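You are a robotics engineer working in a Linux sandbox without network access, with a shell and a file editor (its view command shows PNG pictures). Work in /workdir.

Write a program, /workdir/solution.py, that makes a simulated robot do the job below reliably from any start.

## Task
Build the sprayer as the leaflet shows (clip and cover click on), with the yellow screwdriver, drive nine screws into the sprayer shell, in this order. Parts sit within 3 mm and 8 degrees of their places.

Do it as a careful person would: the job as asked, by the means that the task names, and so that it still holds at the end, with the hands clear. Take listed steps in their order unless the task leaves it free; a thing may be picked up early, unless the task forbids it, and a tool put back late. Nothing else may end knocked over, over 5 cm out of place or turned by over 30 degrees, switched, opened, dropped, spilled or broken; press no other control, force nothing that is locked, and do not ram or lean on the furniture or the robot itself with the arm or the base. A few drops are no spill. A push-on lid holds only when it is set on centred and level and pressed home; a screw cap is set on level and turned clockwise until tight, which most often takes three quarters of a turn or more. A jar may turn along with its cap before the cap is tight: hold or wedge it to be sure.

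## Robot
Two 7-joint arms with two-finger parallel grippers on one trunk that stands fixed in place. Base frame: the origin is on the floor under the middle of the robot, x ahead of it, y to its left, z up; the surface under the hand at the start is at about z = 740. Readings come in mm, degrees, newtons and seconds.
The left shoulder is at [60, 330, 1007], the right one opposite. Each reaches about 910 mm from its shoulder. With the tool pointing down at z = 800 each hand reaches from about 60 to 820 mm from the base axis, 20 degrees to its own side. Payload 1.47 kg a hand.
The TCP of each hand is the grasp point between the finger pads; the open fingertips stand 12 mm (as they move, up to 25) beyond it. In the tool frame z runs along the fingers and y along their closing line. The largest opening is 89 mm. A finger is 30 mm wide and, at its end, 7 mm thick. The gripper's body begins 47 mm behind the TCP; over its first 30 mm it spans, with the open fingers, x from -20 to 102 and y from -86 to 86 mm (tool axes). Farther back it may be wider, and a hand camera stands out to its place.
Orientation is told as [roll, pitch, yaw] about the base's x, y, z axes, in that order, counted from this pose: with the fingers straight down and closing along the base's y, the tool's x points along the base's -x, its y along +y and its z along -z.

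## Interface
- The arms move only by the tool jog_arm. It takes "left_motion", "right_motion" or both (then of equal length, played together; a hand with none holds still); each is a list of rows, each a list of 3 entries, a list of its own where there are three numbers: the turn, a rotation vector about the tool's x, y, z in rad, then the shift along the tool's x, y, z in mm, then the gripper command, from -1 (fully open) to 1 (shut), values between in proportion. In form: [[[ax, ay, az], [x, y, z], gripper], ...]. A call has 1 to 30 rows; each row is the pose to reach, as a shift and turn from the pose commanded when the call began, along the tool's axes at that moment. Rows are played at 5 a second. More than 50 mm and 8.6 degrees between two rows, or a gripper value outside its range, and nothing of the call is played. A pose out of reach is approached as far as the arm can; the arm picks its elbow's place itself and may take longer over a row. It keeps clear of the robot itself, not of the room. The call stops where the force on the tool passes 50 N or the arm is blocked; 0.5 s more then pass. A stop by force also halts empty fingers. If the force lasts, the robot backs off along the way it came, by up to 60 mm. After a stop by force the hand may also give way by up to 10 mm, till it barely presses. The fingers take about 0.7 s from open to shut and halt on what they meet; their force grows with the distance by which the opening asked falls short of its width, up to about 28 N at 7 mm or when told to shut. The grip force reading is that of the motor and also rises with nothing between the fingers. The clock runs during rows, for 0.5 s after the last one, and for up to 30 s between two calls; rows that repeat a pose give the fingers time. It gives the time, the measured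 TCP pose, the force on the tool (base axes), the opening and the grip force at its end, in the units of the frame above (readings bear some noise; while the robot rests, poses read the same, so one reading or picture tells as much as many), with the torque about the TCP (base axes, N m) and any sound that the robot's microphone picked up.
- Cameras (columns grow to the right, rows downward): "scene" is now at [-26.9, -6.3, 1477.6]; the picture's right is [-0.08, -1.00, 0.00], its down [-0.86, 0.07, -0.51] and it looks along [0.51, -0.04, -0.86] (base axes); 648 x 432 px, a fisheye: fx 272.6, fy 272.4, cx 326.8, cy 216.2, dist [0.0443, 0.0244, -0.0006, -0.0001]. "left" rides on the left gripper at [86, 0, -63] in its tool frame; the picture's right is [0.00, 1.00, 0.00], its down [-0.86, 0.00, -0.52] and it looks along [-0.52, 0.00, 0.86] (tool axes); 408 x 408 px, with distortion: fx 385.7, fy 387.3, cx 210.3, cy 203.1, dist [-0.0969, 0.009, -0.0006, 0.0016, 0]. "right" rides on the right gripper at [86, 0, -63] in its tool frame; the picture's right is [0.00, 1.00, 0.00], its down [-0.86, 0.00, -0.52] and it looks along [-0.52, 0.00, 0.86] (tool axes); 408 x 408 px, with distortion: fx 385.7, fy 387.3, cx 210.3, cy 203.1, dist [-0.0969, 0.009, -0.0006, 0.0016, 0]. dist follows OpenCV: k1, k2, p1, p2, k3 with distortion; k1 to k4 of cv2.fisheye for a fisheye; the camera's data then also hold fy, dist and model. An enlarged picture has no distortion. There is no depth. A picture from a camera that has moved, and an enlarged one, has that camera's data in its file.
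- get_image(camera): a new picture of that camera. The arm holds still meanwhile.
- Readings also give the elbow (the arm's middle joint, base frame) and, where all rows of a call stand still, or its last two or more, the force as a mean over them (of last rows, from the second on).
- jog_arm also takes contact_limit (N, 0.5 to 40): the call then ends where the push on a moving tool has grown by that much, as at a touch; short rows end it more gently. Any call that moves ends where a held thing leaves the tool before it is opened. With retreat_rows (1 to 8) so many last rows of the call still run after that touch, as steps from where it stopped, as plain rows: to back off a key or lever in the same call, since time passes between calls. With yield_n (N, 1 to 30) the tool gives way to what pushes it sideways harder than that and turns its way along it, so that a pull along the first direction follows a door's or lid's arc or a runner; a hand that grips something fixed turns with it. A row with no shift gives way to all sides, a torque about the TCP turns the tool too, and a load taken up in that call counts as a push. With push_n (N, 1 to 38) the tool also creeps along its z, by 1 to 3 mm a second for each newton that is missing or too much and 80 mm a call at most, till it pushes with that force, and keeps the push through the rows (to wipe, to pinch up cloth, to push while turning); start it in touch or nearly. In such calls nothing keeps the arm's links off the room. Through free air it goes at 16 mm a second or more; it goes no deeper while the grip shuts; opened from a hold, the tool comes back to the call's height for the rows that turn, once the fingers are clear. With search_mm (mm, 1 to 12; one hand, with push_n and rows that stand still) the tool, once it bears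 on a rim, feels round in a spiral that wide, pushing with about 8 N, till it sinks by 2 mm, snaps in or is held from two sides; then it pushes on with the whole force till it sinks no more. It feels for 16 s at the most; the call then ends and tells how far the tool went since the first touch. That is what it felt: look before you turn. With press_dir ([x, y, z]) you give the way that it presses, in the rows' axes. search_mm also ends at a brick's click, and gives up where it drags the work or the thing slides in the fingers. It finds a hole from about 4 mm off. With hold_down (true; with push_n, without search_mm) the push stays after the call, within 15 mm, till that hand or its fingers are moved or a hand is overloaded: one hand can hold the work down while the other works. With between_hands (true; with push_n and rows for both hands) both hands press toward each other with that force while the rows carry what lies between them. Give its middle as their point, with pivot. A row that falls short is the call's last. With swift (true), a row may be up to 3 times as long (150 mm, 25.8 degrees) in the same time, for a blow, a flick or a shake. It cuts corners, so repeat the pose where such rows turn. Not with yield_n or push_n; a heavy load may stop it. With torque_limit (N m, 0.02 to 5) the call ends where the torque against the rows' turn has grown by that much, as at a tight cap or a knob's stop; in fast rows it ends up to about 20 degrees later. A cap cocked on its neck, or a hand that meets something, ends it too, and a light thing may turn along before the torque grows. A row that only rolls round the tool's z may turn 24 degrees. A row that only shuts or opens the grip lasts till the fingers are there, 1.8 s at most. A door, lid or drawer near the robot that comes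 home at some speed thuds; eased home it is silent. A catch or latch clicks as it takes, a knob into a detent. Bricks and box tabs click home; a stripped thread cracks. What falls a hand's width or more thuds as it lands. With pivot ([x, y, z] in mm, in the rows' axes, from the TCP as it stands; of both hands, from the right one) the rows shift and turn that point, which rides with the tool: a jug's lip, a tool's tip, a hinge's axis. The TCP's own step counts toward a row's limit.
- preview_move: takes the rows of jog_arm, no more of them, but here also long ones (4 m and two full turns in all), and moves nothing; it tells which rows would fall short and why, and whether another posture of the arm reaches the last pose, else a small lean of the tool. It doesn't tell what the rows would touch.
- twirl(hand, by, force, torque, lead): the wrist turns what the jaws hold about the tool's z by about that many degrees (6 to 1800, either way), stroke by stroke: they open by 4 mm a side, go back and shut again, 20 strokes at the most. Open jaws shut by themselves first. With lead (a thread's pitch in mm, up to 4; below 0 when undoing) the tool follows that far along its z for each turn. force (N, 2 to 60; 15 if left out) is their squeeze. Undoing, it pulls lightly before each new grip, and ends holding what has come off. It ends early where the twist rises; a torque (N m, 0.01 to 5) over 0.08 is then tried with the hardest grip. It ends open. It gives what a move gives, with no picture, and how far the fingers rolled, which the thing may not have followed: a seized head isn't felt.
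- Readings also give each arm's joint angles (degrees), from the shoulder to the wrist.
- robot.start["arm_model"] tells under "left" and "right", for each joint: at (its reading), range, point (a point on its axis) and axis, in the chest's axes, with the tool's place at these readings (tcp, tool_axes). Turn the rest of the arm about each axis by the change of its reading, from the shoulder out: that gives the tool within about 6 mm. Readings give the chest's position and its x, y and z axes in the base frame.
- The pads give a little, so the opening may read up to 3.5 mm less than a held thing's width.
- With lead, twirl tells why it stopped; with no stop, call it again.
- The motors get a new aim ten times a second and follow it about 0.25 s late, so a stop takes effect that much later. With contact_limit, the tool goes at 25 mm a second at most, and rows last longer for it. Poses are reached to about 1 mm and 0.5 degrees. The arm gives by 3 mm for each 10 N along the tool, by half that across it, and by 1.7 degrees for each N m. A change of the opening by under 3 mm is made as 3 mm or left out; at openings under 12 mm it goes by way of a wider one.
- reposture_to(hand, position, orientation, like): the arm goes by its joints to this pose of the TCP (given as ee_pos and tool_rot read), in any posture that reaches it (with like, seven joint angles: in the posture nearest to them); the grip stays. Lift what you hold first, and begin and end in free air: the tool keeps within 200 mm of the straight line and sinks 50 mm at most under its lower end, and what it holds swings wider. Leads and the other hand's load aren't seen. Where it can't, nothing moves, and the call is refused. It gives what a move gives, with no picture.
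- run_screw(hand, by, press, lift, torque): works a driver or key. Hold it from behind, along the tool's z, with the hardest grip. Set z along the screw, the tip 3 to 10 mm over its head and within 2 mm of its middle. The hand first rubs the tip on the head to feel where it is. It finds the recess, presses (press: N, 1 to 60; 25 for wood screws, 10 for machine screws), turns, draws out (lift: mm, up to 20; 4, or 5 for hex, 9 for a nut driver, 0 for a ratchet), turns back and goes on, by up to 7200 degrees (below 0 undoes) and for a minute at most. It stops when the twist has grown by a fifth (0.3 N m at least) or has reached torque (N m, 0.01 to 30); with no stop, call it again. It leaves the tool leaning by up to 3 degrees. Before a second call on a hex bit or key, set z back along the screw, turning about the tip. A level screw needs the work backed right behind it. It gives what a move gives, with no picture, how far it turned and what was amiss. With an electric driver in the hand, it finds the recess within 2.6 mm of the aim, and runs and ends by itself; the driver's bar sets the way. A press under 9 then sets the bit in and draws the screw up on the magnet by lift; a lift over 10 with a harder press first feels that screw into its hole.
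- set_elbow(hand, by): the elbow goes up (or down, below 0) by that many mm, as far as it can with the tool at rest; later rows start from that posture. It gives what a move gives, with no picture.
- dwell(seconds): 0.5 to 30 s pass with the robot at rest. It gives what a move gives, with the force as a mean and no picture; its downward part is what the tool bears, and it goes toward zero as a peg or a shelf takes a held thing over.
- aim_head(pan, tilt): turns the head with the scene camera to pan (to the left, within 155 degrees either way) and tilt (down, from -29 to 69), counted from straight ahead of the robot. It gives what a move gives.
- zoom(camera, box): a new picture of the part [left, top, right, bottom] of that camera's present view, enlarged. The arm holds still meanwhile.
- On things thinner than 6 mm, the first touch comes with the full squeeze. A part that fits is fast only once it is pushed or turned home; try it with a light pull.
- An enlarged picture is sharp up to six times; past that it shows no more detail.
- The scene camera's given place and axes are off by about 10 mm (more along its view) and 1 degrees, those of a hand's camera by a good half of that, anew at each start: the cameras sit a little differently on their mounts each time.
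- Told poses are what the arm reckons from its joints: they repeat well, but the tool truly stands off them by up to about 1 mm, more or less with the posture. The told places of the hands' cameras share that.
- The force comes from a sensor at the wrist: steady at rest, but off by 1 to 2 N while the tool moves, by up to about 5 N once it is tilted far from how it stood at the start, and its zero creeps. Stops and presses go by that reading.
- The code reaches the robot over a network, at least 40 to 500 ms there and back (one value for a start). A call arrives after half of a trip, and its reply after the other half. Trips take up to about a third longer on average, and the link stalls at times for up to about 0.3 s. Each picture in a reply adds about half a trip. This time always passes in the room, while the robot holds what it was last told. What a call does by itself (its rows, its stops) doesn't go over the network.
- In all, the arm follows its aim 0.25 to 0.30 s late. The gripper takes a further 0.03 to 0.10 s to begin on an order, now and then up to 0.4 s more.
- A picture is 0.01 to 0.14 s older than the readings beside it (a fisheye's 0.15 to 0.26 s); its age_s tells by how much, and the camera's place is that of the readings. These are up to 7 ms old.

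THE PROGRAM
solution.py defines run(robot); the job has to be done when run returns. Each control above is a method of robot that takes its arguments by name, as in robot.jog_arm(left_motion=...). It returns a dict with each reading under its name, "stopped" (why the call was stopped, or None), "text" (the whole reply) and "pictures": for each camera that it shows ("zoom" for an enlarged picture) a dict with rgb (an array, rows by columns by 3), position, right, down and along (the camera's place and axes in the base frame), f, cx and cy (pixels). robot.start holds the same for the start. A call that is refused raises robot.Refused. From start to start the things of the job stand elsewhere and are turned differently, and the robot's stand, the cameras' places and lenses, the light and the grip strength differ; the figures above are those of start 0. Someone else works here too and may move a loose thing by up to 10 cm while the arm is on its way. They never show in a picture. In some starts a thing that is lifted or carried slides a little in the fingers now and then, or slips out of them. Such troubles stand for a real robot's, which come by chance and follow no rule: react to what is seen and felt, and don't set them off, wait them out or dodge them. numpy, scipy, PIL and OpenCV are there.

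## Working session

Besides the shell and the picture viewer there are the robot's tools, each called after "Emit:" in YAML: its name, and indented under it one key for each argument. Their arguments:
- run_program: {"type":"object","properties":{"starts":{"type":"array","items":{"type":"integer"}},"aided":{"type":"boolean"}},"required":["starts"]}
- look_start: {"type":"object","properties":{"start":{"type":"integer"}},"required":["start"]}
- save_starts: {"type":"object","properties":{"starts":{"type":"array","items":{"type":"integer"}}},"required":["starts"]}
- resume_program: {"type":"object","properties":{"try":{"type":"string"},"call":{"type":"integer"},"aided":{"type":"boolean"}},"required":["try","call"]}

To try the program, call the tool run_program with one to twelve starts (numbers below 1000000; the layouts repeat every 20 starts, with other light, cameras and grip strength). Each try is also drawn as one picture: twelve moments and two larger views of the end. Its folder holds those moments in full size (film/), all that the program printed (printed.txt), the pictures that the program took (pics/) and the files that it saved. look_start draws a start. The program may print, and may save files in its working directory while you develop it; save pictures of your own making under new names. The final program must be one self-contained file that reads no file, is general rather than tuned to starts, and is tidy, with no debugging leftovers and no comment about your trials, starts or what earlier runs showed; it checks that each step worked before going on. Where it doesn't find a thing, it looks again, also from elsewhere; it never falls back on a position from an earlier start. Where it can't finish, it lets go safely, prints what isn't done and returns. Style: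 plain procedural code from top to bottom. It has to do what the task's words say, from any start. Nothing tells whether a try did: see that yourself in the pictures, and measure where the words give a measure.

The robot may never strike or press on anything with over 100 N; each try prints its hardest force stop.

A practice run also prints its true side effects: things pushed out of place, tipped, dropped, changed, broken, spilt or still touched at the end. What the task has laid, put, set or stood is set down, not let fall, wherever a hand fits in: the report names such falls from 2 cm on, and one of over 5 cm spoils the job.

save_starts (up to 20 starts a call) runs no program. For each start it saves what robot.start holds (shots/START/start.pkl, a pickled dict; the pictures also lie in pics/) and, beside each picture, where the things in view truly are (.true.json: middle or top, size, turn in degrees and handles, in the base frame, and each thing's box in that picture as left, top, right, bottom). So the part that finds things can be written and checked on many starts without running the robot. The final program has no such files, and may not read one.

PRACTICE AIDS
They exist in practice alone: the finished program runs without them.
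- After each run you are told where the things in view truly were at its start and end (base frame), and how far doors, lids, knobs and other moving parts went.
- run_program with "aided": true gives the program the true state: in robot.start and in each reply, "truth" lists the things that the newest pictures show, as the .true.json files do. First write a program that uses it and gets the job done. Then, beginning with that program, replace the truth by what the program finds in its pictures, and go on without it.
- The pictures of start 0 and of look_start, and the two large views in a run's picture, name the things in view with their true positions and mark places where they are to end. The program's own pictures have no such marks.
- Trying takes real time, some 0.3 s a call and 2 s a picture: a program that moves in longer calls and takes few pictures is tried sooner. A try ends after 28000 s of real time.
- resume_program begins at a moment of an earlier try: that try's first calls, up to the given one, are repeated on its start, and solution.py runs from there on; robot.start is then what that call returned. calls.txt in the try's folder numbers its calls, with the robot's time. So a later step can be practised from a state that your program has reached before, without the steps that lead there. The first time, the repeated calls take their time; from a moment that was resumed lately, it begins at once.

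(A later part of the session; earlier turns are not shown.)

```bash
cd /workdir && cat src/45_search.py src/50_bench.py
```

```text
def cut_out(view, point, field, density):
    """A part of a view about a point, some field mm wide, at so many pixels per mm."""
    factor, size = density / scale_at(view, point), int(field * density)
    offset = size / 2 - project(view, point) * factor
    smooth = cv2.GaussianBlur(view["rgb"], (0, 0), max(0.3, 0.4 / factor))
    rgb = cv2.warpAffine(smooth, np.column_stack([np.eye(2) * factor, offset]), (size, size), borderValue=(255, 0, 255))
    return dict(view, rgb=rgb, f=view["f"] * factor, middle=view["middle"] * factor + offset)


def paint(bodies, view, low, high):
    """The colours that the bodies would show in a box of a view."""
    columns, rows = np.meshgrid(np.arange(low[0], high[0]), np.arange(low[1], high[1]))
    flat = (np.column_stack([columns.ravel(), rows.ravel()]) - view["middle"]) / view["f"]
    rays = np.column_stack([flat, np.ones(len(flat))]) @ view["pose"][:3, :3].T
    return cast(bodies, view["pose"][:3, 3], rays)[1].reshape(columns.shape)


def colour_maps(pieces, view):
    """For each colour of a model, how much the pixels have it, and how rare it is in the view."""
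    maps = {colour: likeness(view["rgb"], colour) for colour in {piece["colour"] for piece in pieces}}
    return {colour: (like, 1 - 0.7 * like.mean()) for colour, like in maps.items()}


def colour_match(pieces, pose, view, maps, slide, others=()):
    """How well a model's colours match a view, at best 1, when it is slid by up to so many pixels; and that slide."""
    pixels = project(view, apply(pose, corners_of(pieces)))
    size = np.array(view["rgb"].shape[1::-1])
    low = np.clip(pixels.min(0).astype(int) - 3, slide, size - slide)
    high = np.clip(pixels.max(0).astype(int) + 5, slide, size - slide)
    if (high - low).min() < 3:
        return -1.0, np.zeros(2)
    painted = paint([(pieces, pose), *others], view, low, high)
    score, most = 0.0, 1e-6
    for colour, (like, rare) in maps.items():
        inside = (painted == colour).astype(np.float32)
        around = cv2.dilate(inside, np.ones((5, 5))) * (painted == "")
        window = like[low[1] - slide:high[1] + slide, low[0] - slide:high[0] + slide]
        mask = inside - around * rare ** 2
        score = score + cv2.matchTemplate(window, mask.astype(np.float32), cv2.TM_CCORR) - inside.sum() * (1 - rare)
        score = score - (inside.sum() - cv2.matchTemplate(window, inside, cv2.TM_CCORR)) * 0.5
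        most += inside.sum() * rare
    row, column = np.unravel_index(score.argmax(), score.shape)
    return score.max() / most, np.array([column, row]) - slide


def span(name):
    return np.ptp(corners_of(SHAPES[name]), axis=0).max()


def resting(name, lie, point, level):
    """The pose of a thing that lies in the given way on a level."""
    return shift(np.array([point[0], point[1], level - (corners_of(SHAPES[name]) @ lie[2, :3]).min()]) - lie[:3, 3]) @ lie


def search(name, view, point, reach, poses, others=()):
    """Slides each pose over a view by up to reach mm from the point. Returns (match, pose) pairs."""
    density = np.clip(36 / span(name), 0.35, 1.3)
    small = cut_out(view, point, 2 * reach + 1.6 * span(name) + 12, density)
    maps, found = colour_maps(SHAPES[name], small), []
    for pose in poses:
        pose = shift(on_level(small, project(small, point), pose[2, 3]) - pose[:3, 3]) @ pose
        match, slide = colour_match(SHAPES[name], pose, small, maps, int(reach * density), others)
        found.append((match, shift(on_level(small, project(small, pose[:3, 3]) + slide, pose[2, 3]) - pose[:3, 3]) @ pose))
    return found


def ranked(pairs):
    return sorted(pairs, key=lambda pair: -pair[0])


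def search_in_depth(name, views, point, reach, poses):
    """As search, but in two views: each pose is put where the two lines of sight to it come nearest."""
    eyes, found = np.array([view["pose"][:3, 3] for view in views]), []
    for pairs in zip(*(search(name, view, point, reach, poses) for view in views)):
        rays = np.array([pose[:3, 3] for _, pose in pairs]) - eyes
        ends = eyes + rays * np.linalg.lstsq(rays.T * [1, -1], eyes[1] - eyes[0], rcond=None)[0][:, None]
        match = np.mean([match for match, _ in pairs]) - 0.02 * np.linalg.norm(ends[0] - ends[1])
        found.append((match, shift(ends.mean(0) - pairs[0][1][:3, 3]) @ pairs[0][1]))
    return ranked(found)


def distinct(name, pairs, count):
    """The first few of some (match, pose) pairs that are turned well apart."""
    chosen = []
    for match, pose in pairs:
        if len(chosen) < count and all(gap(unrolled(name, pose), kept)[1] > 25 for _, kept in chosen):
            chosen.append((match, unrolled(name, pose)))
    return chosen


def judge(name, pose, views, others=()):
    """How well the colours of a thing at a pose match the views."""
    matches = []
    for view in views:
        small = cut_out(view, pose[:3, 3], 1.8 * span(name) + 20, min(np.clip(70 / span(name), 0.6, 2.5), scale_at(view, pose[:3, 3])))
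        matches.append(colour_match(SHAPES[name], pose, small, colour_maps(SHAPES[name], small), 0, list(others) + fingers_in(view))[0])
    return np.mean(matches)


def accounted_for(view, colour):
    """The pixels of a view where a known thing or a finger has the colour."""
    mask = np.zeros(view["rgb"].shape[:2], np.uint8)
    for pieces, pose in [(SHAPES[name], pose) for name, pose in state["things"].items()] + fingers_in(view):
        for corners in [apply(pose, piece["corners"]) for piece in pieces if piece["colour"] == colour]:
            if in_sight(view, corners).any():
                fill(mask, np.clip(project(view, corners), -3000, 3000)[:, ::-1], 1)
    return cv2.dilate(mask, np.ones((7, 7)))


def colour_spots(name, views):
    """The places on the bench where the colours of a thing gather unaccounted for, strongest first, each with a view of it."""
    spots = []
    colours = {piece["colour"] for piece in SHAPES[name]}
    colours = colours - {"brass"} if name in ("motor", "head", "black", "holder") else colours - {"light", "black"}
    for view in views:
        size = np.array(view["rgb"].shape[1::-1])
        width = span(name) * scale_at(view, on_level(view, size / 2, TABLE)) / 4
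        strength = np.inf
        for colour in {"green"} if name == "green" else colours:
            like = likeness(view["rgb"], colour) * (1 if colour in GREYS else 1 - accounted_for(view, colour))
            like = cv2.resize(like, None, fx=0.25, fy=0.25, interpolation=cv2.INTER_AREA)
            if colour not in GREYS:
                like -= cv2.morphologyEx(like, cv2.MORPH_OPEN, np.ones((int(1.1 * width),) * 2), borderType=cv2.BORDER_REPLICATE)
            strength = np.minimum(strength, cv2.GaussianBlur(like, (0, 0), width / 4) * (4 if colour in GREYS else 1))
        for row, column in zip(*np.nonzero((strength == cv2.dilate(strength, np.ones((7, 7)))) & (strength > 0.03))):
            pixel = 4 * np.array([column, row]) + 1.5
            inset = ramp(min(*pixel, *(size - pixel)), 0, 4 * width)
            spots.append((strength[row, column] * inset, on_level(view, pixel, TABLE + 12), view))
    chosen = []
    for _, point, view in ranked(spots):
        if all(np.linalg.norm(point - kept) > 0.5 * span(name) for kept, _ in chosen):
            chosen.append((point, view))
    return chosen


# ---------------------------------------------------------------- what stands on the bench

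MAP_CORNER, MAP_CELL = np.array([150.0, -800.0]), 2.0


def fill(grid, cells, value):
    cv2.fillConvexPoly(grid, cv2.convexHull(np.round(cells[:, ::-1] * 8).astype(np.int32)), float(value), cv2.LINE_8, 3)


def map_cells():
    return np.stack(np.meshgrid(*map(np.arange, state["tall"].shape), indexing="ij"), -1) * MAP_CELL + MAP_CORNER


def colour_chart(views, colour, height):
    """For each cell of the map, how much what shows there at a height looks like a colour."""
    points, charts = np.dstack([map_cells(), np.full(state["tall"].shape, height)]), []
    for view in views:
        pixels, smooth = project(view, points).astype(np.float32), cv2.GaussianBlur(view["rgb"], (0, 0), 1.5)
        charts.append(cv2.remap(likeness(smooth, colour), pixels[..., 0], pixels[..., 1], cv2.INTER_LINEAR))
    return np.max(charts, axis=0).astype(np.float32)


def find_nest(views):
    """The pose of the nest, by its black stops on a light plate: exactly that of the shell where that lies in it."""
    black, light, shell = colour_chart(views, "black", TABLE + 22), colour_chart(views, "light", TABLE + 6), state["things"]["shell"]
    found = []
    for yaw in heading(shell[:3, 0]) + np.arange(0, 360, 3):
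        plate, stops = np.zeros((2, 181, 181), np.float32)
        for mask, pieces in ((plate, SHAPES["nest"][:1]), (stops, STOPS)):
            for piece in pieces:
                fill(mask, apply(turn(Z, yaw), piece["corners"])[:, :2] / MAP_CELL + 90, 1)
            mask /= mask.sum()
        score = cv2.filter2D(black, -1, stops - plate) * cv2.filter2D(light, -1, plate)
        place = map_cells()[np.unravel_index(score.argmax(), score.shape)]
        found.append((score.max(), shift(*place, TABLE + SHELL_MIDDLE) @ turn(Z, yaw)))
    score, pose = ranked(found)[0]
    say("found nest", score, pose[:3, 3], heading(pose[:3, 0]), np.array(gap(pose, shell)), "next", max(s for s, p in found if gap(p, pose)[1] > 10))
    close = gap(pose, shell)[0] < 20 and gap(pose, shell)[1] < 2
    return levelled(shell) if close or score < 0.55 and max(gap(shell, levelled(shell))) < 0.01 else pose


def map_bench(views):
    """Marks the bare bench, and takes whatever else is large and not yet known for something tall.

    Paper counts as the sloping leaflet, and the back of the bench, where signs stand, is out of bounds.
    """
    shape, cells, nest = state["tall"].shape, map_cells(), state["things"]["nest"]
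    bare, paper = ((colour_chart(views, colour, TABLE) > 0.5).astype(np.uint8) for colour in ("table", "light"))
    bare = cv2.morphologyEx(bare, cv2.MORPH_OPEN, np.ones((3, 3)))
    known = np.zeros(shape, np.uint8)
    for name, pose in state["things"].items():
        for piece in SHAPES[name]:
            shadow = on_level(views[0], project(views[0], apply(pose, piece["corners"])), TABLE)
            fill(known, (shadow[:, :2] - MAP_CORNER) / MAP_CELL, 1)
    known = cv2.dilate(known, np.ones((7, 7)))
    unknown = cv2.morphologyEx(1 - (bare | known), cv2.MORPH_OPEN, np.ones((25, 25)))
    unknown[np.cumsum(cv2.erode(bare, np.ones((9, 9))) * (cells[..., 0] > nest[0, 3] - 100), 0) == 0] = 0
    foot = np.where(cv2.blur(paper * unknown * 1.0, (41, 41)) > 0.6 * cv2.blur(unknown * 1.0, (41, 41)), 8, 70)
    tall = unknown * np.minimum(foot + 2.8 * MAP_CELL * cv2.distanceTransform(unknown, cv2.DIST_L2, 5), 280)
    state["tall"] = (TABLE + np.where(cells[..., 0] > nest[0, 3] + 350, 350, tall)).astype(np.float32)
    sides = [state["things"][name][1, 3] for name in {"nest", "board"} & set(state["things"])]
    band = (cells[..., 1] > min(sides) - 400) & (cells[..., 1] < max(sides) + 150)
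    patches = cv2.connectedComponents(bare * band, connectivity=4)[1]
    beside = patches[(cv2.dilate(known, np.ones((5, 5))) > 0) & (patches > 0)]
    state["bare"] = patches == np.bincount(beside).argmax()


def heights(centre, reach, cell, without=()):
    """A map about a point of how high things stand: the grid, its corner and its cell."""
    count, corner = int(2 * reach / cell), centre[:2] - reach
    grid = np.full((count, count), TABLE, np.float32)
    tops = [apply(pose, piece["corners"]) for name, pose in state["things"].items() if name not in without
            for piece in SHAPES[name]]
    for corners in sorted(tops, key=lambda corners: corners[:, 2].max()):
        fill(grid, (corners[:, :2] - corner) / cell, corners[:, 2].max())
    into = np.column_stack([np.eye(2) * MAP_CELL / cell, ((MAP_CORNER - corner) / cell)[::-1]])
    return np.maximum(grid, cv2.warpAffine(state["tall"], into, (count, count), borderValue=TABLE)), corner, cell


def widened(chart, by):
    size = 2 * int(round(by / chart[2])) + 1
    return cv2.dilate(chart[0], cv2.getStructuringElement(cv2.MORPH_ELLIPSE, (size, size))), *chart[1:]


def height_at(chart, points):
    grid, corner, cell = chart
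    index = np.clip((points[..., :2] - corner) / cell + 0.5, 0, len(grid) - 1).astype(int)
    return grid[index[..., 0], index[..., 1]]


def clearance(chart, poses, points):
    """For each pose, how far above the map the lowest of the points that ride with it stays."""
    out = []
    for first in range(0, len(poses), 500):
        some = poses[first:first + 500].astype(np.float32)
        placed = points.astype(np.float32) @ some[:, :3, :3].transpose(0, 2, 1) + some[:, None, :3, 3]
        out.append((placed[..., 2] - height_at(chart, placed)).min(1))
    return np.concatenate(out + [[]])


def skin(xs, ys, zs, step):
    """Points on the faces of a box."""
    grid = np.stack(np.meshgrid(*(np.linspace(a, b, int(np.ceil(abs(b - a) / step)) + 1) for a, b in (xs, ys, zs))), -1)
    inner = np.zeros(grid.shape[:3], bool)
    inner[1:-1, 1:-1, 1:-1] = True
    return grid[~inner]


def finger_points(width, opening):
    """Points about the room that the fingers sweep between two openings, counted from the middle of their tips."""
    rim = [(x, 0) for x in np.linspace(0, 11.5, 6)] + [(13.3, -0.5), (14.5, -1.7)] + [(15, -z) for z in np.arange(3.5, 36, 2.6)]
    step = [(x, -11) for x in (0, 2.7, 5.4, 8)] + [(8, -z) for z in np.arange(14, 36, 3)]
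    outer = opening / 2 + 7
    half = [(x, y, z) for x, z in rim for y in np.linspace(width / 2 + 1, outer, 6)]
    half += [(x, outer + y, z) for x, z in step for y in (2.2, 4.4, 6.5)]
    return np.vstack([np.array(half) * [a, b, 1] for a in (-1, 1) for b in (-1, 1)])


def body_points(opening):
    """Points on the gripper behind its fingers, on its camera and on the wrist, in the tool's frame."""
    knuckle, link = opening / 2 + 18, min(opening / 2 + 50, 86)
    return np.vstack([skin(*box, 11) for box in (
        ((-15, 15), (-knuckle, knuckle), (-16, -36)), ((-8, 8), (-link, link), (-36, -50)), ((-22, 34), (-54, 54), (-44, -82)),
        ((-58, 39), (-54, 54), (-82, -185)), ((76, 113), (-14, 14), (-65, -100)), ((-58, 58), (-58, 58), (-185, -300)))])


def headroom(poses, points, without=()):
    """For each pose, how far the points that ride with it stay above everything, with room to spare."""
    poses = np.array(poses).reshape(-1, 4, 4)
    low, high = poses[:, :2, 3].min(0), poses[:, :2, 3].max(0)
    return clearance(widened(heights((low + high) / 2, (high - low).max() / 2 + 330, 3, without), 7), poses, points)


def room_for(hand, poses):
    """The headroom of a hand as it is now, with its fingers and its load."""
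    opening = float(reading(hand, "gripper_width"))
    points = [body_points(opening), finger_points(opening, opening)[::9] + [0, 0, 25]]
    if state[hand]["load"]:
        corners = corners_of(SHAPES[state[hand]["load"]["name"]])
        points.append(apply(inverse(state[hand]["load"]["hold"]), skin(*zip(corners.min(0), corners.max(0)), 10)))
    return headroom(poses, np.vstack(points))


def neighbours(name, pose):
    """The pieces of other things that may hide a thing at a pose, as bodies for casting rays."""
    bodies = []
    for thing, place in state["things"].items():
        middle, reach = apply(inverse(place), pose[:3, 3]), span(name) / 2 + 20
        pieces = [piece for piece in SHAPES[thing] if thing != name and (
            np.abs(np.clip(middle, piece["corners"].min(0), piece["corners"].max(0)) - middle)[:2] < reach).all()]
        bodies += [(pieces, place)] if pieces else []
    return bodies


def support_level(point):
    """The height of what a thing at this point would lie on."""
    levels = [TABLE]
    for name in {"board", "nest"} & set(state["things"]):
        pose, corners = state["things"][name], SHAPES[name][0]["corners"]
        local = apply(inverse(pose), point)[:2]
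        if (local > corners.min(0)[:2]).all() and (local < corners.max(0)[:2]).all():
            levels.append(apply(pose, corners)[:, 2].max())
    return max(levels)


def unrolled(name, pose):
    """The same pose of a round thing, turned about its own axis so that its z is up as far as can be."""
    if name not in ROLL_AXES or abs(pose[2, :3] @ ROLL_AXES[name]) > 0.9:
        return pose
    axis = ROLL_AXES[name]
    up = pose[2, :3] - axis * (pose[2, :3] @ axis)
    return pose @ turn(axis, np.degrees(np.arctan2(np.cross(Z, up) @ axis, up[2])))


def merit_of(name, pose, views, freedom, reaches):
    """Fits a thing to the views from a pose. Returns the merit, 2 at the very best, and the fitted pose."""
    others = neighbours(name, pose)
    pose, share = refine(SHAPES[name], pose, views, np.array(freedom, float), others, reaches)
    sunk = support_level(pose[:3, 3]) - apply(pose, corners_of(SHAPES[name]))[:, 2].min()
    return share + judge(name, pose, views, others) - 0.1 * max(0, sunk - 1.5), unrolled(name, pose)


def best_fit(name, views, point, reach, lies, level=None):
    """The merit and the pose of a thing that lies near a point in one of the given ways."""
    level = support_level(point) if level is None else level
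    tries = []
    for lie in lies:
        poses = [resting(name, turn(Z, yaw) @ lie, point, level) for yaw in range(0, 360, 18)]
        found = ranked(search(name, views[0], point, reach, poses, neighbours(name, poses[0]) if name not in HANDLES else ()))
        tries += [found[0]] + [pair for pair in found if gap(pair[1], found[0][1])[1] > 50][:1]
    if views[0]["camera"] == "scene":
        fits = [merit_of(name, pose, views, (3, 3, 15, 6, 6, 1.5), 1.3 * WIDE) for _, pose in ranked(tries)[:3]]
    else:
        fits = [merit_of(name, pose, views, (8, 8, 15, 6, 6, 4), WIDE) for _, pose in ranked(tries)[:8]]
    return ranked(fits)[0]


def tumbled_fit(name, views, point, reach):
    """The merit and the pose of a thing that may lie anyhow near a point."""
    turns = [turn(vector) for vector in Rotation.random(700, 0).as_rotvec()]
    found = distinct(name, search_in_depth(name, views, point, reach, [shift(point) @ pose for pose in turns]), 14)
    fits = []
    for _, pose in found:
        close = [pose] + [pose @ turn(0.13 * rotation_vector(step)) for step in turns[:40]]
        pose = search_in_depth(name, views, pose[:3, 3], 0.2 * span(name), close)[0][1]
        fits.append(merit_of(name, pose, views, (15, 15, 15, 6, 6, 6), WIDE))
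    return ranked(fits + [merit_of(name, pose, views, (8, 8, 8, 4, 4, 4), WIDE[1:]) for _, pose in ranked(fits)[:3]])[0]


def places_of(name, views, near=None, level=None):
    """Yields poses at which a thing seems to lie in the pictures from the head, the likely ones first."""
    if name in MARKS:
        yield from places_by_marks(name, views, 5)
        return
    chart = heights(np.array([600, 0]), 800, 3, [thing for thing in state["things"] if thing not in FIXTURES or thing == name])
    spots = [(point, view) for point, view in colour_spots(name, views) if height_at(chart, point) < TABLE + 25][:30]
    if near is not None:
        spots.sort(key=lambda spot: np.linalg.norm(spot[0] - near) > 130)
    doubtful = []
    for point, view in spots[:16]:
        merit, pose = best_fit(name, [view], point, 0.4 * span(name), LIES[name][:1] if level else LIES[name], level)
        if height_at(widened(chart, 5), pose[:3, 3]) < TABLE + 22:
            say("found", name, merit, pose[:3, 3])
            if merit > (1.25 if name == "holder" else 1.45):
                yield pose
            elif merit > 0.8:
                doubtful.append((merit, pose))
    yield from [pose for _, pose in ranked(doubtful)[:3]]


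def place_board(board, views):
    """Fits the parts board, with the parts that are still on it, to the pictures from the head."""
    kit = SHAPES["board"][:1] + [solid(piece["colour"], piece["corners"] + CRADLES[name])
                                 for name in state["cradled"] for piece in SHAPES[name]]
    board = shift(board[0, 3], board[1, 3], TABLE + 6) @ turn(Z, heading(board[:3, 0]))
    board, _ = refine(kit, board, views, [0.01, 0.01, 5, 9, 9, 0.01], reaches=(10, 7, 4, 3, 2, 1.4))
    state["things"].update({name: board @ shift(CRADLES[name]) for name in state["cradled"]}, board=board)


def note_place(name, views, level=None):
    near = state["things"].pop(name)[:3, 3] if name in state["things"] else None
    pose = next(places_of(name, views, near, level), None)
    if pose is not None:
        state["things"][name] = pose


def take_stock():
    """Finds everything that the job still needs, and maps the rest of the bench."""
    views = survey()
    if "nest" not in state["things"]:
        state["things"]["nest"] = find_nest(views)
    for name in ("cover", "driver", "holder"):
        if name not in state["done"]:
            note_place(name, views)
    if "cell" in state["cradled"]:
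        note_place("cell", views, TABLE + 8)
        if "cell" in state["things"]:
            place_board(state["things"]["cell"] @ inverse(shift(CRADLES["cell"])), views)
    map_bench(views)
    for name in ("clip", "switch", "head"):
        if name not in state["done"]:
            note_place(name, views)
```

```bash
cd /workdir && cat src/60_plan.py src/80_run.py src/dev.py
```

```text
# ---------------------------------------------------------------- choosing a grasp

def contact_map(pieces, axis, width):
    """Points of a thing's middle plane where both pads would touch it, and where something stands out between them."""
    size = np.abs(corners_of(pieces)).max() + 2
    line = np.arange(-size, size, 0.7)
    first, second = np.eye(3)[axis == 0]
    points = (line[:, None, None] * first + line[None, :, None] * second).reshape(-1, 3)
    half = np.array([1e4 * (1 - cast([(pieces, np.eye(4))], side * 1e4 * axis, points - side * 1e4 * axis)[0]) for side in (-1, 1)])
    return points[(np.abs(half - width / 2) < 0.01 * width + 0.02).all(0)], points[(half > width / 2 + 1.2).any(0)], 0.7 ** 2


def grasps_of(name):
    """For each closing axis the frames of the fingertips, in the thing's axes, that hold it, and the cost of each."""
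    if name in state["grasps"]:
        return state["grasps"][name]
    families, (pieces, middle) = [], HANDLES.get(name, (SHAPES[name], np.zeros(3)))
    sideways, depths = (a.ravel() for a in np.meshgrid(np.arange(-12, 13, 3.0), np.arange(-14, 24, 1.0)))
    for axis, width in GRIPS[name]:
        by_edges = name in SLABS and width > 5
        touch, bulge, area = contact_map(SLABS[name] if by_edges else pieces, axis, width)
        frames, costs, ways = [], [], []
        for angle in range(0, 360, 5):
            along = apply(turn(axis, angle), np.roll(axis, 1))
            frame = np.eye(4)
            frame[:3, :3] = np.array([np.cross(axis, along), axis, along]).T
            (x, z), (bulge_x, bulge_z) = ((p @ frame[:3, 0] - sideways[:, None], p @ along - depths[:, None]) for p in (touch, bulge))
            covered = (np.abs(x) < 14.5) & (z < -1.5) & (z > -38) & (np.abs(x) + z < 11.5)
            held = covered.sum(1) * area
            worth = held / (held + 0.4 * min(len(touch) * area, 150))
            lever = np.abs((covered * x).sum(1) / np.maximum(covered.sum(1), 1) + sideways)
            good = (worth > 0.2) & ~((np.abs(bulge_x) < 15.5) & (bulge_z < 0.7)).any(1)
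            for half in (0, 180):
                some = np.tile(frame @ turn(Z, half), (good.sum(), 1, 1))
                some[:, :3, 3] = middle + sideways[good, None] * frame[:3, 0] + depths[good, None] * along
                frames.append(some)
                costs.append((4 * (1 - worth) + lever / 15 + np.abs(sideways) / 25 + 2 * by_edges)[good])
                ways.append(np.full(good.sum(), 2 * angle + half // 180))
        families.append({"width": width, "frames": np.vstack(frames), "costs": np.hstack(costs), "ways": np.hstack(ways)})
    state["grasps"][name] = families
    return families


def opened(width, play):
    return max(width + 2 * play, 13)


def finger_costs(name, pose, family, seating):
    """The cost of each grasp of a thing at a pose for want of room, and by how much it must be let go too high."""
    tips = pose @ family["frames"]
    lean = np.degrees(np.arccos(np.clip(-tips[:, 2, 2], -1, 1)))
    usable = (lean < 66) & (np.abs(tips[:, 2, 1]) < 0.7)
    chart = heights(pose[:3, 3], 75, 0.5, [name])
    points = finger_points(family["width"], opened(family["width"], 2.5 if seating else 3.5))
    tight, roomy = np.full((2, len(tips)), -99.0)
    tight[usable] = clearance(widened(chart, 1), tips[usable], points) - 0.6
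    allowance = 3 if seating and name in ROLL_AXES else 0
    usable &= tight >= -allowance
    roomy[usable] = clearance(widened(chart, 2), tips[usable], points) - 1.6
    drop = np.clip(-tight, 0, allowance)
    return np.where(usable, (lean / 60) ** 2 + lean / 150 + 2 * np.abs(tips[:, 2, 1]) + 0.3 * drop + 0.5 * ramp(roomy, 0, -2), np.inf), drop


def shortlist(family, costs):
    """The cheapest grasp for each way of pointing the hand."""
    order = np.argsort(costs)[:np.isfinite(costs).sum()]
    return order[np.unique(family["ways"][order], return_index=True)[1]]


def reach_costs(hand, poses):
    """The cost of poses for an arm, which must also get a little way above them."""
    if not len(poses):
        return np.zeros(0)
    ease = postures(hand, np.vstack([poses, raised(poses, 70)]))[1].reshape(2, -1).min(0)
    return np.where(ease > 0, (1 - ease) ** 2, np.inf)


def holds_for(name, stations, memory):
    """The grasps that leave the fingers room at each (pose, seating) station of a thing, with their costs."""
    options = []
    for index, family in enumerate(grasps_of(name)):
        costs = family["costs"]
        for pose, seating in stations:
            key = (pose.tobytes(), seating, index)
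            if key not in memory:
                memory[key] = finger_costs(name, pose, family, seating)
            costs, drop = costs + memory[key][0], memory[key][1]
        for k in shortlist(family, costs):
            hold = family["frames"][k] @ shift(0, 0, -tip_reach(family["width"]))
            options.append({"cost": costs[k], "hold": hold, "width": family["width"], "drop": drop[k], "goal": pose})
    return options


def room_costs(name, poses):
    """The cost of poses at which the gripper's body comes close to something other than the thing that it takes."""
    room = headroom(poses, body_points(max(width for _, width in GRIPS[name]) + 10), [name])
    return np.where(room > -1.5, ramp(room, 3, 0), np.inf)


def cheapest(name, options, start, goal=None):
    """The best of the options that an arm can reach at both ends, with that arm; None where there is none."""
    best = None
    if options:
        holds = np.array([option["hold"] for option in options])
        goals = np.array([option["goal"] if goal is None else goal for option in options])
        basis = [option["cost"] for option in options] + room_costs(name, start @ holds) + room_costs(name, goals @ holds)
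        for hand in HANDS:
            costs = basis.copy()
            for poses in (start @ holds, goals @ holds):
                near = np.isfinite(costs)
                costs[near] += reach_costs(hand, poses[near])
            k = costs.argmin()
            if costs[k] < (np.inf if best is None else best["cost"]):
                best = dict(options[k], cost=costs[k], hand=hand, goal=goals[k])
    return best


def free_spots(name, count):
    """Places on the bare bench with much room about them that both arms reach well."""
    cells = map_cells()
    clear = (state["bare"] > 0) & (height_at(heights(np.array([600, 0]), 800, MAP_CELL, [name]), cells) == TABLE)
    room = cv2.distanceTransform(clear.astype(np.uint8), cv2.DIST_L2, 5) * MAP_CELL
    far = np.max([np.linalg.norm(cells - state["arm_model"][hand]["point"][0][:2], axis=-1) for hand in HANDS], axis=0)
    merit = np.where(room > span(name) / 2 + 12, np.minimum(room, 50) - 0.25 * np.maximum(far - 600, 0) - 0.01 * far, -np.inf)
    spots = []
    while len(spots) < count and np.isfinite(merit.max()):
        spots.append(cells[np.unravel_index(merit.argmax(), merit.shape)])
        merit[np.linalg.norm(cells - spots[-1], axis=-1) < 120] = -np.inf
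    return spots


def seats_of(name):
    seat = state["things"]["nest"] if name == "shell" else state["things"]["shell"] @ shift(SEATS[name])
    return [seat, seat @ turn(Z, 180)] if name in REVERSIBLE and name not in state["cradled"] else [seat]


def is_at(name, seat, pose):
    distance, angle = gap(seat, pose)
    return distance < 2.5 and angle < min(7, 380 / span(name))


def in_seat(name):
    return name in state["things"] and any(is_at(name, seat, state["things"][name]) for seat in seats_of(name))


def into_seat(name, start, memory):
    return [option for seat in seats_of(name) for option in holds_for(name, [(start, False), (seat, True)], memory)]


def stops_for(name):
    """Yields groups of poses, alike but for their yaw, in which a thing can be left to be grasped anew."""
    if name in SLABS and "board" in state["things"]:
        for lie in (UPRIGHT, ON_REAR, ON_FRONT) if name == "green" else (UPRIGHT, ON_LEFT, ON_RIGHT):
            spot = apply(state["things"]["board"], CRADLES[name])
            yield [resting(name, state["things"]["board"] @ turn(Z, yaw) @ lie, spot, TABLE + 8) for yaw in (0, 180)]
    for spot in free_spots(name, 4):
        for lie in LIES[name][name in SLABS:]:
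            yield [resting(name, turn(Z, yaw) @ lie, spot, TABLE) for yaw in range(0, 360, 30)]


def relay(name, start, memory):
    """The best carry to a stop from which a thing gets into its seat, or at least lies better."""
    best = None
    for count, stops in enumerate(stops_for(name)):
        if count >= len(LIES[name]) and best is not None and best["cost"] < 14:
            break
        there, onward = holds_for(name, [(start, False), (stops[0], True)], memory), into_seat(name, stops[0], memory)
        for stop in stops:
            first = cheapest(name, there, start, stop) if max(gap(start, stop)) > 25 else None
            if first is not None:
                second = cheapest(name, onward, stop)
                cost = first["cost"] + (second["cost"] if second else 20 - 3 * stop[2, 2] + 9 * (stop[2, :3] @ start[2, :3] > 0.9))
                if best is None or cost < best["cost"]:
                    best = dict(first, cost=cost)
    return best


def plan(name):
    """The next carry of a part: into its seat, or where that can't be done well, to a stop on the bench."""
    start, memory = state["things"][name], {}
    direct = cheapest(name, into_seat(name, start, memory), start)
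    if direct is None or direct["cost"] > 6 and name not in state["cradled"]:
        detour = relay(name, start, memory)
        if detour is not None and (direct is None or detour["cost"] < direct["cost"] + 2):
            return dict(detour, final=False)
    if direct is None:
        raise Trouble(f"there is no way to grasp the {name}")
    return dict(direct, final=True)


def over_well(well, yaw, above):
    """The pose of the driver upright with its nose so far above the mouth of a well."""
    return shift(apply(state["things"]["cover"], WELLS[well]) + [0, 0, NOSE + above]) @ turn(Z, yaw) @ turn(Y, 90)


def driver_hold(along, lean, depth):
    """A hold on the driver's side, leaning towards the nose, with the hand's camera towards the rear end."""
    return shift(along, 0, 0) @ turn(Y, 180 - lean) @ shift(0, 0, depth - tip_reach(34))


def upright_cost(hand, hold):
    """The cost for an arm of getting the driver upright into all wells, and the best yaw for that."""
    yaws = range(0, 360, 10)
    poses = np.array([over_well(well, yaw, above) @ hold for yaw in yaws for well, above in ((0, -8), (3, -8), (7, -8), (8, -8), (4, 30))])
    ease = postures(hand, poses)[1]
    costs = np.where((ease > 0.1) & (headroom(poses, body_points(34), ["driver"]) > 5), 3 * (1 - ease) ** 2, np.inf)
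    costs = costs.reshape(len(yaws), -1).max(1)
    return costs.min(), yaws[costs.argmin()]


def driver_grasps(start, home):
    """The side grasps that have room on the driver as it lies, with their costs. It is round, so the hand may roll about it."""
    grid = np.array(np.meshgrid(np.arange(-56, 21, 6.0), np.arange(-10, 26, 5.0), [6, 9, 13], [0, -10, 10, -20, 20])).reshape(4, -1).T
    holds, rolls = np.array([driver_hold(*row[:3]) for row in grid]), np.array([turn(X, roll) for roll in grid[:, 3]])
    costs = np.abs(grid - [-20, 20, 13, 0]) @ [0.03, 0.01, 0.08, 0.03]
    for pose in (start, home):
        chart = widened(heights(pose[:3, 3], 130, 0.5, ["driver"]), 1.5)
        free = clearance(chart, pose @ rolls @ holds @ shift(0, 0, tip_reach(34)), finger_points(34, 41)) > 1
        costs += np.where(free, room_costs("driver", pose @ rolls @ holds), np.inf)
    return [{"cost": costs[k], "hold": holds[k], "lean": grid[k, 1], "start": start @ rolls[k], "goal": home @ rolls[k],
             "width": 34, "drop": 0, "final": False} for k in np.nonzero(np.isfinite(costs))[0]]


def plan_driver(start, home, upright):
    """A grasp with which an arm gets the driver home, and before that upright into every well if that is asked; or None."""
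    options, best = driver_grasps(start, home), None
    for hand in HANDS if options else ():
        by_lean = {lean: upright_cost(hand, driver_hold(-20, lean, 10))[0] if upright else 0 for lean in {each["lean"] for each in options}}
        costs = [each["cost"] + by_lean[each["lean"]] for each in options] + sum(
            reach_costs(hand, np.array([each[end] @ each["hold"] for each in options])) for end in ("start", "goal")) / 2
        for k in np.argsort(costs)[:min(np.isfinite(costs).sum(), 5)]:
            cost, yaw = upright_cost(hand, options[k]["hold"]) if upright else (0, 0)
            cost += costs[k] - by_lean[options[k]["lean"]]
            if cost < (np.inf if best is None else best["cost"]):
                best = dict(options[k], cost=cost, hand=hand, yaw=yaw)
    return best


# ---------------------------------------------------------------- the job

def persist(step, *arguments):
    """Repeats a step for as long as it answers no or runs into trouble, after which the hands are first got clear."""
    reason, troubled = "it did not come out right", False
    for _ in range(12):
        try:
            if troubled:
                recover()
            troubled = False
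            if step(*arguments) in (None, True):
                return
        except Exception as trouble:
            say("TROUBLE", trouble, state["reply"]["t"], "" if isinstance(trouble, Trouble) else "BUG " + traceback.format_exc())
            reason, troubled = trouble, True
    raise Trouble(reason)


def take_step(name):
    """Does one step of the leaflet, with the checks that belong before it."""
    if name == "screws":
        persist(drive_screws)
    elif name in SEATS:
        if name == "cover":
            for part in UNLATCHED:
                persist(check_part, part)
        if name in ("filter", "cover"):
            persist(refit_shell)
        persist(fit_part, name)
    elif not in_seat("shell"):
        persist(refit_nest)
        persist(fit_part, "shell")
        state["things"]["shell"] = levelled(state["things"]["shell"])
        persist(refit_shell)


def run(robot):
    """Builds the sprayer, drives its screws and leaves the hands clear."""
    steps = ["shell", *SEATS, "screws"]
    try:
        begin(robot)
        persist(calibrate)
        persist(take_stock)
        for name in steps:
            checkpoint(name)
            take_step(name)
            state["done"].append(name)
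    except Trouble as trouble:
        say("FAILED", trouble)
        print(f"Stopped: {trouble}. Not done: {', '.join(name for name in steps if name not in state['done'])}.")
    try:
        persist(recover)
    except Trouble as trouble:
        say("FAILED", trouble)
        print(f"The hands could not be got clear: {trouble}.")
    say("DONE", state["done"][-1:], state["reply"]["t"], time.process_time())


import pickle, time
LOG = []
OUT = open('out.txt', 'w', buffering=1)
NAMES={'motor':'pump motor','head':'pump head','clip':'orange motor clip','filter':'line filter','green':'green circuit board','jet':'brass jet','lamp':'blue lamp board','black':'black contact','red':'red contact','cell':'sprayer cell','switch':'teal micro switch','driver':'yellow screwdriver','cover':'sprayer cover','shell':'sprayer shell'}
def say(*a):
    print(*[np.round(x, 2).tolist() if isinstance(x, (np.ndarray, float, np.floating)) else x for x in a], file=OUT)
def keep(view, tag):
    for t in state["reply"].get('truth') or []: TRUTH[t['name']] = t
    view['tag'] = tag; LOG.append(view); return view
def dump():
    pickle.dump(LOG, open('log.pkl', 'wb'))
def keep_state():
    LOG.append({'tag': 'state', 'state': {k: v for k, v in state.items() if k not in ('robot', 'grasps')}})
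TRUTH = {}
def truth_of(name):
    t = TRUTH.get(NAMES.get(name))
    return ("TRUE", t.get("centre"), t.get("yaw"), t.get("tilt")) if t else ""
def ypr_(p): return Rotation.from_matrix(p[:3,:3]).as_euler('ZYX',degrees=True)
COUNT, KEYS = [0], set()
CHAOS = {"calls": 0}
import traceback
def checkpoint(tag):
    say("CHECKPOINT", tag, COUNT[0], state["reply"]["t"])
    say("=====", tag, state["reply"]["t"], time.process_time())
    pickle.dump({k: v for k, v in state.items() if k not in ('robot', 'grasps')}, open('cp_%s.pkl' % tag, 'wb'))
def restore(robot, path):
    state.update(pickle.load(open(path, 'rb')), robot=robot, grasps={})
whole = run
def job(robot, resume=None, until=None):
    try:
        if not resume:
            return whole(robot)
        restore(robot, resume)
        try:
            for name in ["shell", *SEATS, "screws"]:
                if name in state["done"] or name == "shell" and state["done"]: continue
                checkpoint(name)
                take_step(name)
                state["done"].append(name)
                if name == until: break
        except Trouble as trouble:
            say("FAILED", trouble)
        persist(recover)
        say("DONE", state["done"][-1:], state["reply"]["t"], time.process_time())
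    finally:
        keep_state(); dump()
```

```bash
cd /workdir && sed -n 1,330p src/70_steps.py
```

```text
# ---------------------------------------------------------------- looking closely

def close_views(hand, name, pose):
    """Enlarged pictures of a thing by a hand's camera from where that is."""
    if name in MARKS:
        return [keep(view, name) for view in look_at_bosses(hand, pose)]
    return [keep(look(hand, pose[:3, 3], span(name) * 1.25 + 36), name)]


def anchored(views):
    """The views that a hand has just taken, shifted so that the open shell shows just where it is known to be."""
    if "shell" not in state["things"] or "cover" in state["done"]:
        return views
    pose = state["things"]["shell"]
    offset = boss_offset(keep(look(views[0]["camera"], pose[:3, 3], 260), "anchor"), pose)
    return [dict(view, pose=shift(-offset) @ view["pose"]) for view in views]


def viewpoints(hand, point, distance, tilts):
    """Tool poses from which the hand's camera looks at a point, the camera's poses, and their costs."""
    poses = np.array([viewpoint(hand, point, distance + extra, yaw, tilt)
                      for extra in (0, 90) for tilt in tilts for yaw in range(0, 360, 20)])
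    ease = postures(hand, poses)[1]
    room = headroom(poses, np.vstack([body_points(89), finger_points(20, 89)[::9] + [0, 0, 25]]))
    sights = poses @ state[hand]["mount"]
    far = np.linalg.norm(sights[:, :3, 3] - point, axis=1) / distance
    return poses, sights, np.where((ease > 0.05) & (room > 10), 3 * (far - 1) + (1 - ease) ** 2, np.inf)


def best_pair(hand, poses, sights, costs):
    """Two of the viewpoints with a good angle between them and little turning of the wrist: their cost and their indices."""
    apart = np.degrees(np.arccos(np.clip(sights[:, :3, 2] @ sights[:, :3, 2].T, -1, 1)))
    roll = postures(hand, poses)[0][:, 6]
    pairs = (costs + np.abs(roll - reading(hand, "joint angles")[6]) / 500)[:, None] + costs + np.abs(roll[:, None] - roll) / 500
    pairs += 5 * ramp(apart, 55, 0)
    return pairs.min(), list(np.unravel_index(pairs.argmin(), pairs.shape))


def visit(point, distance, hand=None):
    """Takes a camera to two sides of a point in turn and yields its hand: the given one if it gets there well."""
    options = {}
    for each in HANDS:
        poses, sights, costs = viewpoints(each, point, distance, (31, 15, 0, -12, -24))
        cost, pair = best_pair(each, poses, sights, costs + ramp(sights[:, 2, 2], -0.7, -0.5))
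        options[each] = cost, poses[pair]
    hand = min(HANDS, key=lambda each: options[each][0] - 2 * (each == hand))
    if not np.isfinite(options[hand][0]):
        raise Trouble("no camera can get near the place")
    park(other(hand))
    for place in options[hand][1]:
        travel(hand, place)
        yield hand


def views_of(name, pose, hand=None):
    return [view for each in visit(pose[:3, 3], max(200, 1.35 * span(name)), hand) for view in close_views(each, name, pose)]


def look_down(point, distance, field):
    """A picture of a point from straight above, or from as near to that as a hand gets."""
    options = []
    for hand in HANDS:
        poses, sights, costs = viewpoints(hand, point, distance, (31, 15, 0))
        costs += np.abs(postures(hand, poses)[0][:, 6] - reading(hand, "joint angles")[6]) / 200 + 20 * np.hypot(*sights[:, :2, 2].T)
        options.append((costs.min() + gap(tool(hand), shift(point))[0] / 300, hand, poses[costs.argmin()]))
    cost, hand, pose = min(options, key=lambda option: option[0])
    if not np.isfinite(cost):
        raise Trouble("no camera can get above the place")
    park(other(hand))
    set_opening(hand, 89)
    travel(hand, pose)
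    return keep(look(hand, point, field), "down")


def settle(name, pose, views, freedom=(4, 4, 8, 4, 4, 2)):
    """Fits a thing that is near the given pose. Returns the merit, 2 at the very best, and the pose."""
    if name in MARKS:
        return fit_marks(name, pose, views, np.array(freedom, float))
    return merit_of(name, pose, views, freedom, WIDE[1:])


def grounded(name, pose):
    """The pose with the thing set exactly on the bench or in its cradle, where it is within the error of the pictures from there."""
    for lie in LIES[name]:
        flat = shift(pose[:3, 3]) @ swing(pose[:3, :3] @ lie[2, :3], Z) @ shift(-pose[:3, 3]) @ pose
        flat = resting(name, flat, pose[:3, 3], support_level(pose[:3, 3]) + 2 * (name in state["cradled"]))
        if gap(flat, pose)[0] < 1.1 and gap(flat, pose)[1] < 2.5:
            return flat
    return pose


def fit_near(name, believed, views):
    """The merit and the pose of a thing that lies about where it is believed to, but perhaps quite differently."""
    point, reach = believed[:3, 3], max(15, 0.25 * span(name))
    fits = [settle(name, believed, views)]
    if name in MARKS:
        fits += [settle(name, raised(believed, up), views, (15, 15, 8, 15, 15, 15)) for up in (0, -12, 25, 50) if fits[0][0] < 2]
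        return ranked(fits)[0]
    fits.append(settle(name, search(name, views[0], point, 10, [believed], neighbours(name, believed))[0][1], views))
    if name not in state["cradled"] and (name != "driver" or ranked(fits)[0][0] < 1.4):
        fits.append(best_fit(name, views, point, reach, LIES[name]))
    if ranked(fits)[0][0] < (1.3 if name in state["cradled"] else 1.65):
        merit, pose = tumbled_fit(name, views, point, reach + 5)
        say("   tumbled", merit, "against", ranked(fits)[0][0])
        fits.append((merit - 0.05, pose))
    return ranked(fits)[0]


def inspect(name):
    """Finds out exactly how a thing lies, where it is believed to be or close by. Returns whether it is there."""
    for _ in range(2):
        believed = state["things"][name]
        views = views_of(name, believed)
        merit, pose = fit_near(name, believed, views)
        say("inspect", name, views[0]["camera"], merit, pose[:3, 3], ypr_(pose), "moved", np.array(gap(believed, pose)), "ground", np.array(gap(pose, grounded(name, pose))), truth_of(name))
        views[0]["fit"], views[0]["believed"], views[0]["things"], views[0]["truth"] = pose, believed, dict(state["things"]), TRUTH.get(NAMES.get(name))
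        if merit > 0.9:
            state["things"][name] = grounded(name, pose)
        if merit < 0.9 or gap(believed, pose)[0] < 10:
            break
    return merit > 1.1


def places_about(name, near):
    """Rough poses of a thing that was lost at a point, from a look straight down."""
    view, chart = look_down(near * [1, 1, 0] + [0, 0, TABLE], 380, 400), widened(heights(near, 260, 2), 4)
    if name in MARKS:
        return places_by_marks(name, [view], 9)
    points = [point for point, _ in colour_spots(name, [view]) if height_at(chart, point) < TABLE + 75][:6]
    points = [on_level(view, project(view, point), min(height_at(chart, point), TABLE + 40) + 5) for point in points]
    say("  spots", name, np.array(points), "near", near)
    return [shift(point) for point in sorted(points, key=lambda point: np.linalg.norm((point - near)[:2]) > 50 + span(name))]


def guesses(name, near):
    """Yields poses at which to look for a thing: about where it last was, then all over the bench."""
    for place in (near, state["things"]["nest"][:3, 3], near):
        if place is not None:
            yield from places_about(name, place)
        yield from places_of(name, survey(), near)


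def locate(name):
    """Makes sure how a thing lies, wherever it has got to."""
    things = state["things"]
    if name in things and inspect(name):
        return
    if name in state["cradled"]:
        before = things.get(name)
        take_stock()
        if name in things and (before is None or gap(before, things[name])[0] > 5) and inspect(name):
            return
        state["cradled"].discard(name)
    if name in things:
        state["lost"][name] = things.pop(name)[:3, 3]
    for pose in guesses(name, state["lost"].get(name)):
        things[name] = pose
        if inspect(name):
            return
        del things[name]
    raise Trouble(f"the {name} was not found")


def refit_shell():
    """The shell has some play in its nest: finds out again just where it is."""
    pose = state["things"]["shell"]
    merit, fitted = settle("shell", pose, views_of("shell", pose), (0.01, 0.01, 1, 3, 3, 0.01))
    if merit > 1.1:
        state["things"]["shell"] = fitted
    say(" refit shell", merit, fitted[:3, 3] - pose[:3, 3], gap(pose, fitted)[1], fitted[:3, 3])


def refit_nest():
    """Finds out exactly where the empty nest is."""
    for _ in range(3):
        pose = state["things"]["nest"]
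        fitted, share = refine(STOPS, pose, views_of("shell", pose), np.array([0.01, 0.01, 3, 9, 9, 0.01]),
                               neighbours("nest", pose), (9, 6, *WIDE))
        say(" refit nest", share, fitted[:3, 3], heading(fitted[:3, 0]), np.array(gap(pose, fitted)))
        state["things"]["nest"] = levelled(fitted)
        if share > 0.3 and gap(pose, fitted)[0] < 2:
            return
    raise Trouble("the nest was not made out")


# ---------------------------------------------------------------- the load between the fingers

def load_pose(hand):
    return tool(hand) @ inverse(state[hand]["load"]["hold"])


def holds_on(hand):
    width = state[hand]["load"]["width"]
    return reading(hand, "gripper_width") > width - min(4, 0.6 * width)


def check_grip(hand):
    if not holds_on(hand):
        raise Trouble(f"the {state[hand]['load']['name']} has slipped out of the fingers")


def held_as(hand, name, pose):
    """The hold on a thing that lay at the pose, once the pads have centred it and laid themselves flat on it."""
    hold = inverse(pose) @ tool(hand)
    axis = max((axis for axis, _ in GRIPS[name]), key=lambda axis: abs(axis @ hold[:3, 1]))
    middle = np.array(HANDLES[name][1]) if name in HANDLES else np.zeros(3)
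    tips = apply(hold, [0, 0, 20])
    hold = shift(tips) @ swing(hold[:3, 1], axis * np.sign(axis @ hold[:3, 1])) @ shift(-tips) @ hold
    return shift(axis * (axis @ (middle - tips))) @ hold


def glance(hand):
    """Fits the load in the hand's own camera. Returns by how many mm it has moved there since the last glance."""
    load = state[hand]["load"]
    shape, before = SHAPES[load["name"]], load.get("seen", inverse(load["hold"]))
    view, = close_views(hand, load["name"], tool(hand) @ before)
    fitted, share = refine(shape, tool(hand) @ before, [view], np.array([1, 5, 1, 2, 0.5, 2]), axes=tool(hand))
    pixels = [project(view, apply(pose, corners_of(shape))) for pose in (tool(hand) @ before, fitted)]
    moved = np.linalg.norm(pixels[1] - pixels[0], axis=1).max() / scale_at(view, fitted[:3, 3])
    say("   glance", load["name"], "moved", moved, "share", share, load.get("share"), (inverse(tool(hand)) @ fitted)[:3, 3] - before[:3, 3], "w", reading(hand, "gripper_width"))
    view["fit"], view["hold"] = fitted, load["hold"]
    lost_sight = share < load.get("share", 0.85) - 0.25
    load.update(seen=inverse(tool(hand)) @ fitted, share=share)
    return np.inf if lost_sight else moved


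def arm_balls(pose, elbow):
    """Balls about a gripper, its camera and its forearm, as rows of middle and radius."""
    middles = np.vstack([apply(pose, [[0, 0, 0], [0, 0, -60], [90, 0, -80], [0, 0, -130], [0, 0, -210]]),
                         np.linspace(apply(pose, [0, 0, -290]), elbow, 5)])
    return np.column_stack([middles, [50, 75, 35, 65, 60] + [65] * 5])


def watch_views(hand, points, field):
    """Pictures of points of a hand's load from two sides, by the other hand; none where that can't get near."""
    watcher, name, pose = other(hand), state[hand]["load"]["name"], load_pose(hand)
    poses, sights, costs = viewpoints(watcher, points.mean(0), max(230, 1.2 * field), (0, -12, -24, -36))
    corners = apply(pose, corners_of(SHAPES[name]))
    busy = np.vstack([arm_balls(tool(hand), reading(hand, "elbow")), np.column_stack([corners, np.full(len(corners), 15)])])
    hiders = gripper_at(tool(hand), reading(hand, "gripper_width")) + [(SHAPES[name], pose)] * (name == "driver")
    elbow = np.array(state["arm_model"][watcher]["point"][0]) + state["chest"] + [60, 0, 280]
    for k in np.nonzero(np.isfinite(costs))[0]:
        balls = np.vstack([arm_balls(blend(poses[k], parking(watcher), share), elbow) for share in (0, 0.15, 0.3, 0.5)])
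        apart = (np.linalg.norm(balls[:, None, :3] - busy[:, :3], axis=2) - balls[:, 3:] - busy[:, 3]).min()
        hidden = np.mean(cast(hiders, sights[k, :3, 3], points - sights[k, :3, 3])[0] < 0.985)
        costs[k] += np.inf if apart < 20 or hidden > 0.8 else ramp(apart, 70, 20) + 4 * hidden
    set_opening(watcher, 89)
    views = {}
    for _ in range(12):
        cost, pair = best_pair(watcher, poses, sights, costs)
        waiting = [k for k in pair if k not in views]
        if not np.isfinite(cost) or not waiting:
            break
        way = clear_way_to(watcher, poses[waiting[0]])
        if way is None or play(watcher, way):
            say("   watcher blocked", way is None)
            costs[waiting[0]] = np.inf
        else:
            views[waiting[0]] = anchored(close_views(watcher, name, pose) if name in MARKS else [keep(look(watcher, points.mean(0), field), "watch " + name)])
        park(watcher)
    say("   watch cost", cost, len(views))
    return sum(views.values(), [])


def measure_hold(hand):
    """Lets the other hand's camera measure how the load is held, and corrects the hold where it has slid."""
    load = state[hand]["load"]
    name, pose = load["name"], load_pose(hand)
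    shape = SHAPES[name]
    points = np.outer([NOSE, 80, 70, 60], X) if name == "driver" else MARKS.get(name, corners_of(shape))
    views = watch_views(hand, apply(pose, points), 120 if name == "driver" else span(name) * 1.25 + 30)
    check_grip(hand)
    if not views:
        return
    if name not in HANDLES:
        views += anchored(close_views(hand, name, pose))
    keep({"views": views, "pose": pose, "load": dict(load), "tool": tool(hand), "things": dict(state["things"])}, "measure")
    starts = [tool(hand) @ shift(x, 0, 15 + z) @ turn(Y, angle) @ shift(0, 0, -15) @ inverse(load["hold"]) for x, z, angle in (
        (0, 0, 0), (0, 4, 0), (4, 0, 0), (-4, 0, 0), *((0, 0, side * angle * 30 / span(name)) for angle in (12, 24) for side in (-1, 1)))]
    if name in MARKS:
        fits = [(fitted, 0.6 * merit) for merit, fitted in (settle(name, start, views, (4, 2, 0.05, 0.05, 4, 4)) for start in starts)]
    else:
        fits = [refine(shape, start, views, np.array([2, 12, 2, 5, 1.5, 5]), axes=tool(hand)) for start in starts]
    fitted, share = max(fits, key=lambda pair: pair[1] - 0.005 * sum(gap(pair[0], pose)))
    slid = np.linalg.norm(apply(fitted, points) - apply(pose, points), axis=1).mean()
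    say("   watch", name, share, "slid", slid, (apply(fitted, points[0] * (name == "driver")) - apply(pose, points[0] * (name == "driver"))) @ tool(hand)[:3, :3], np.degrees(rotation_vector(inverse(tool(hand)) @ fitted @ load["hold"])), np.array([s for _, s in fits]), truth_of(name), pose[:3, 3], fitted[:3, 3])
    if share > 0.6:
        load["hold"] = inverse(blend(pose, fitted, np.interp(slid, [0.8, 2], [0.3, 1]))) @ tool(hand)


# ---------------------------------------------------------------- picking and placing

def lower(hand, goal, limit, step=5):
    """Lets the hand down towards a goal until something pushes back. Returns how far above the goal it stays."""
    stop = move(hand, goal, step=step, contact_limit=limit)
    say("   lower", limit, bool(stop), "off", tool(hand)[:3, 3] - goal[:3, 3], "F", reading(hand, "wrist_force"))
    return tool(hand)[2, 3] - goal[2, 3]


def lift(hand, by):
    if move(hand, raised(state[hand]["aim"], by), step=15) not in (None, "fell short"):
        raise Trouble(f"the {hand} hand was stopped as it rose")


def pick(name, carry):
    hand, hold, pose = carry["hand"], carry["hold"], state["things"][name]
    park(other(hand))
    set_opening(hand, opened(carry["width"], 3.5))
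    travel(hand, raised(pose @ hold, 90 if name in MARKS else 40))
    merit, seen = settle(name, pose, close_views(hand, name, pose), (0.01, 0.01, 1, 2, 2, 0.01))
    seen = shift(seen[:3, 3] - pose[:3, 3]) @ pose
    say("  hover", merit, seen[:3, 3] - pose[:3, 3], gap(seen, pose)[1])
    if merit < 0.35 or gap(seen, pose)[0] > 2.5:
        raise Trouble(f"the {name} has moved")
    home_in(hand, raised(seen @ hold, 20))
    extra = 4 * (name in SLABS and carry["width"] > 5)
    if lower(hand, raised(seen @ hold, -extra), 5) > 1.7 + extra:
        raise Trouble(f"the fingers met something beside the {name}")
    width = set_opening(hand, 0)
    say("  width", width, carry["width"], reading(hand, "grip_force"), reading(hand, "wrist_force"))
    if not carry["width"] - min(2.5, 0.6 * carry["width"]) < width < carry["width"] + 1.5:
        raise Trouble(f"the fingers missed the {name}")
    state[hand]["load"] = {"name": name, "hold": held_as(hand, name, seen), "width": carry["width"], "from": seen}
    state[hand]["load"]["sure"] = name not in HANDLES and glance(hand) < 1.8
    del state["things"][name]
    state["cradled"].discard(name)
    state["heard"] = ""
    lift(hand, 25)
```

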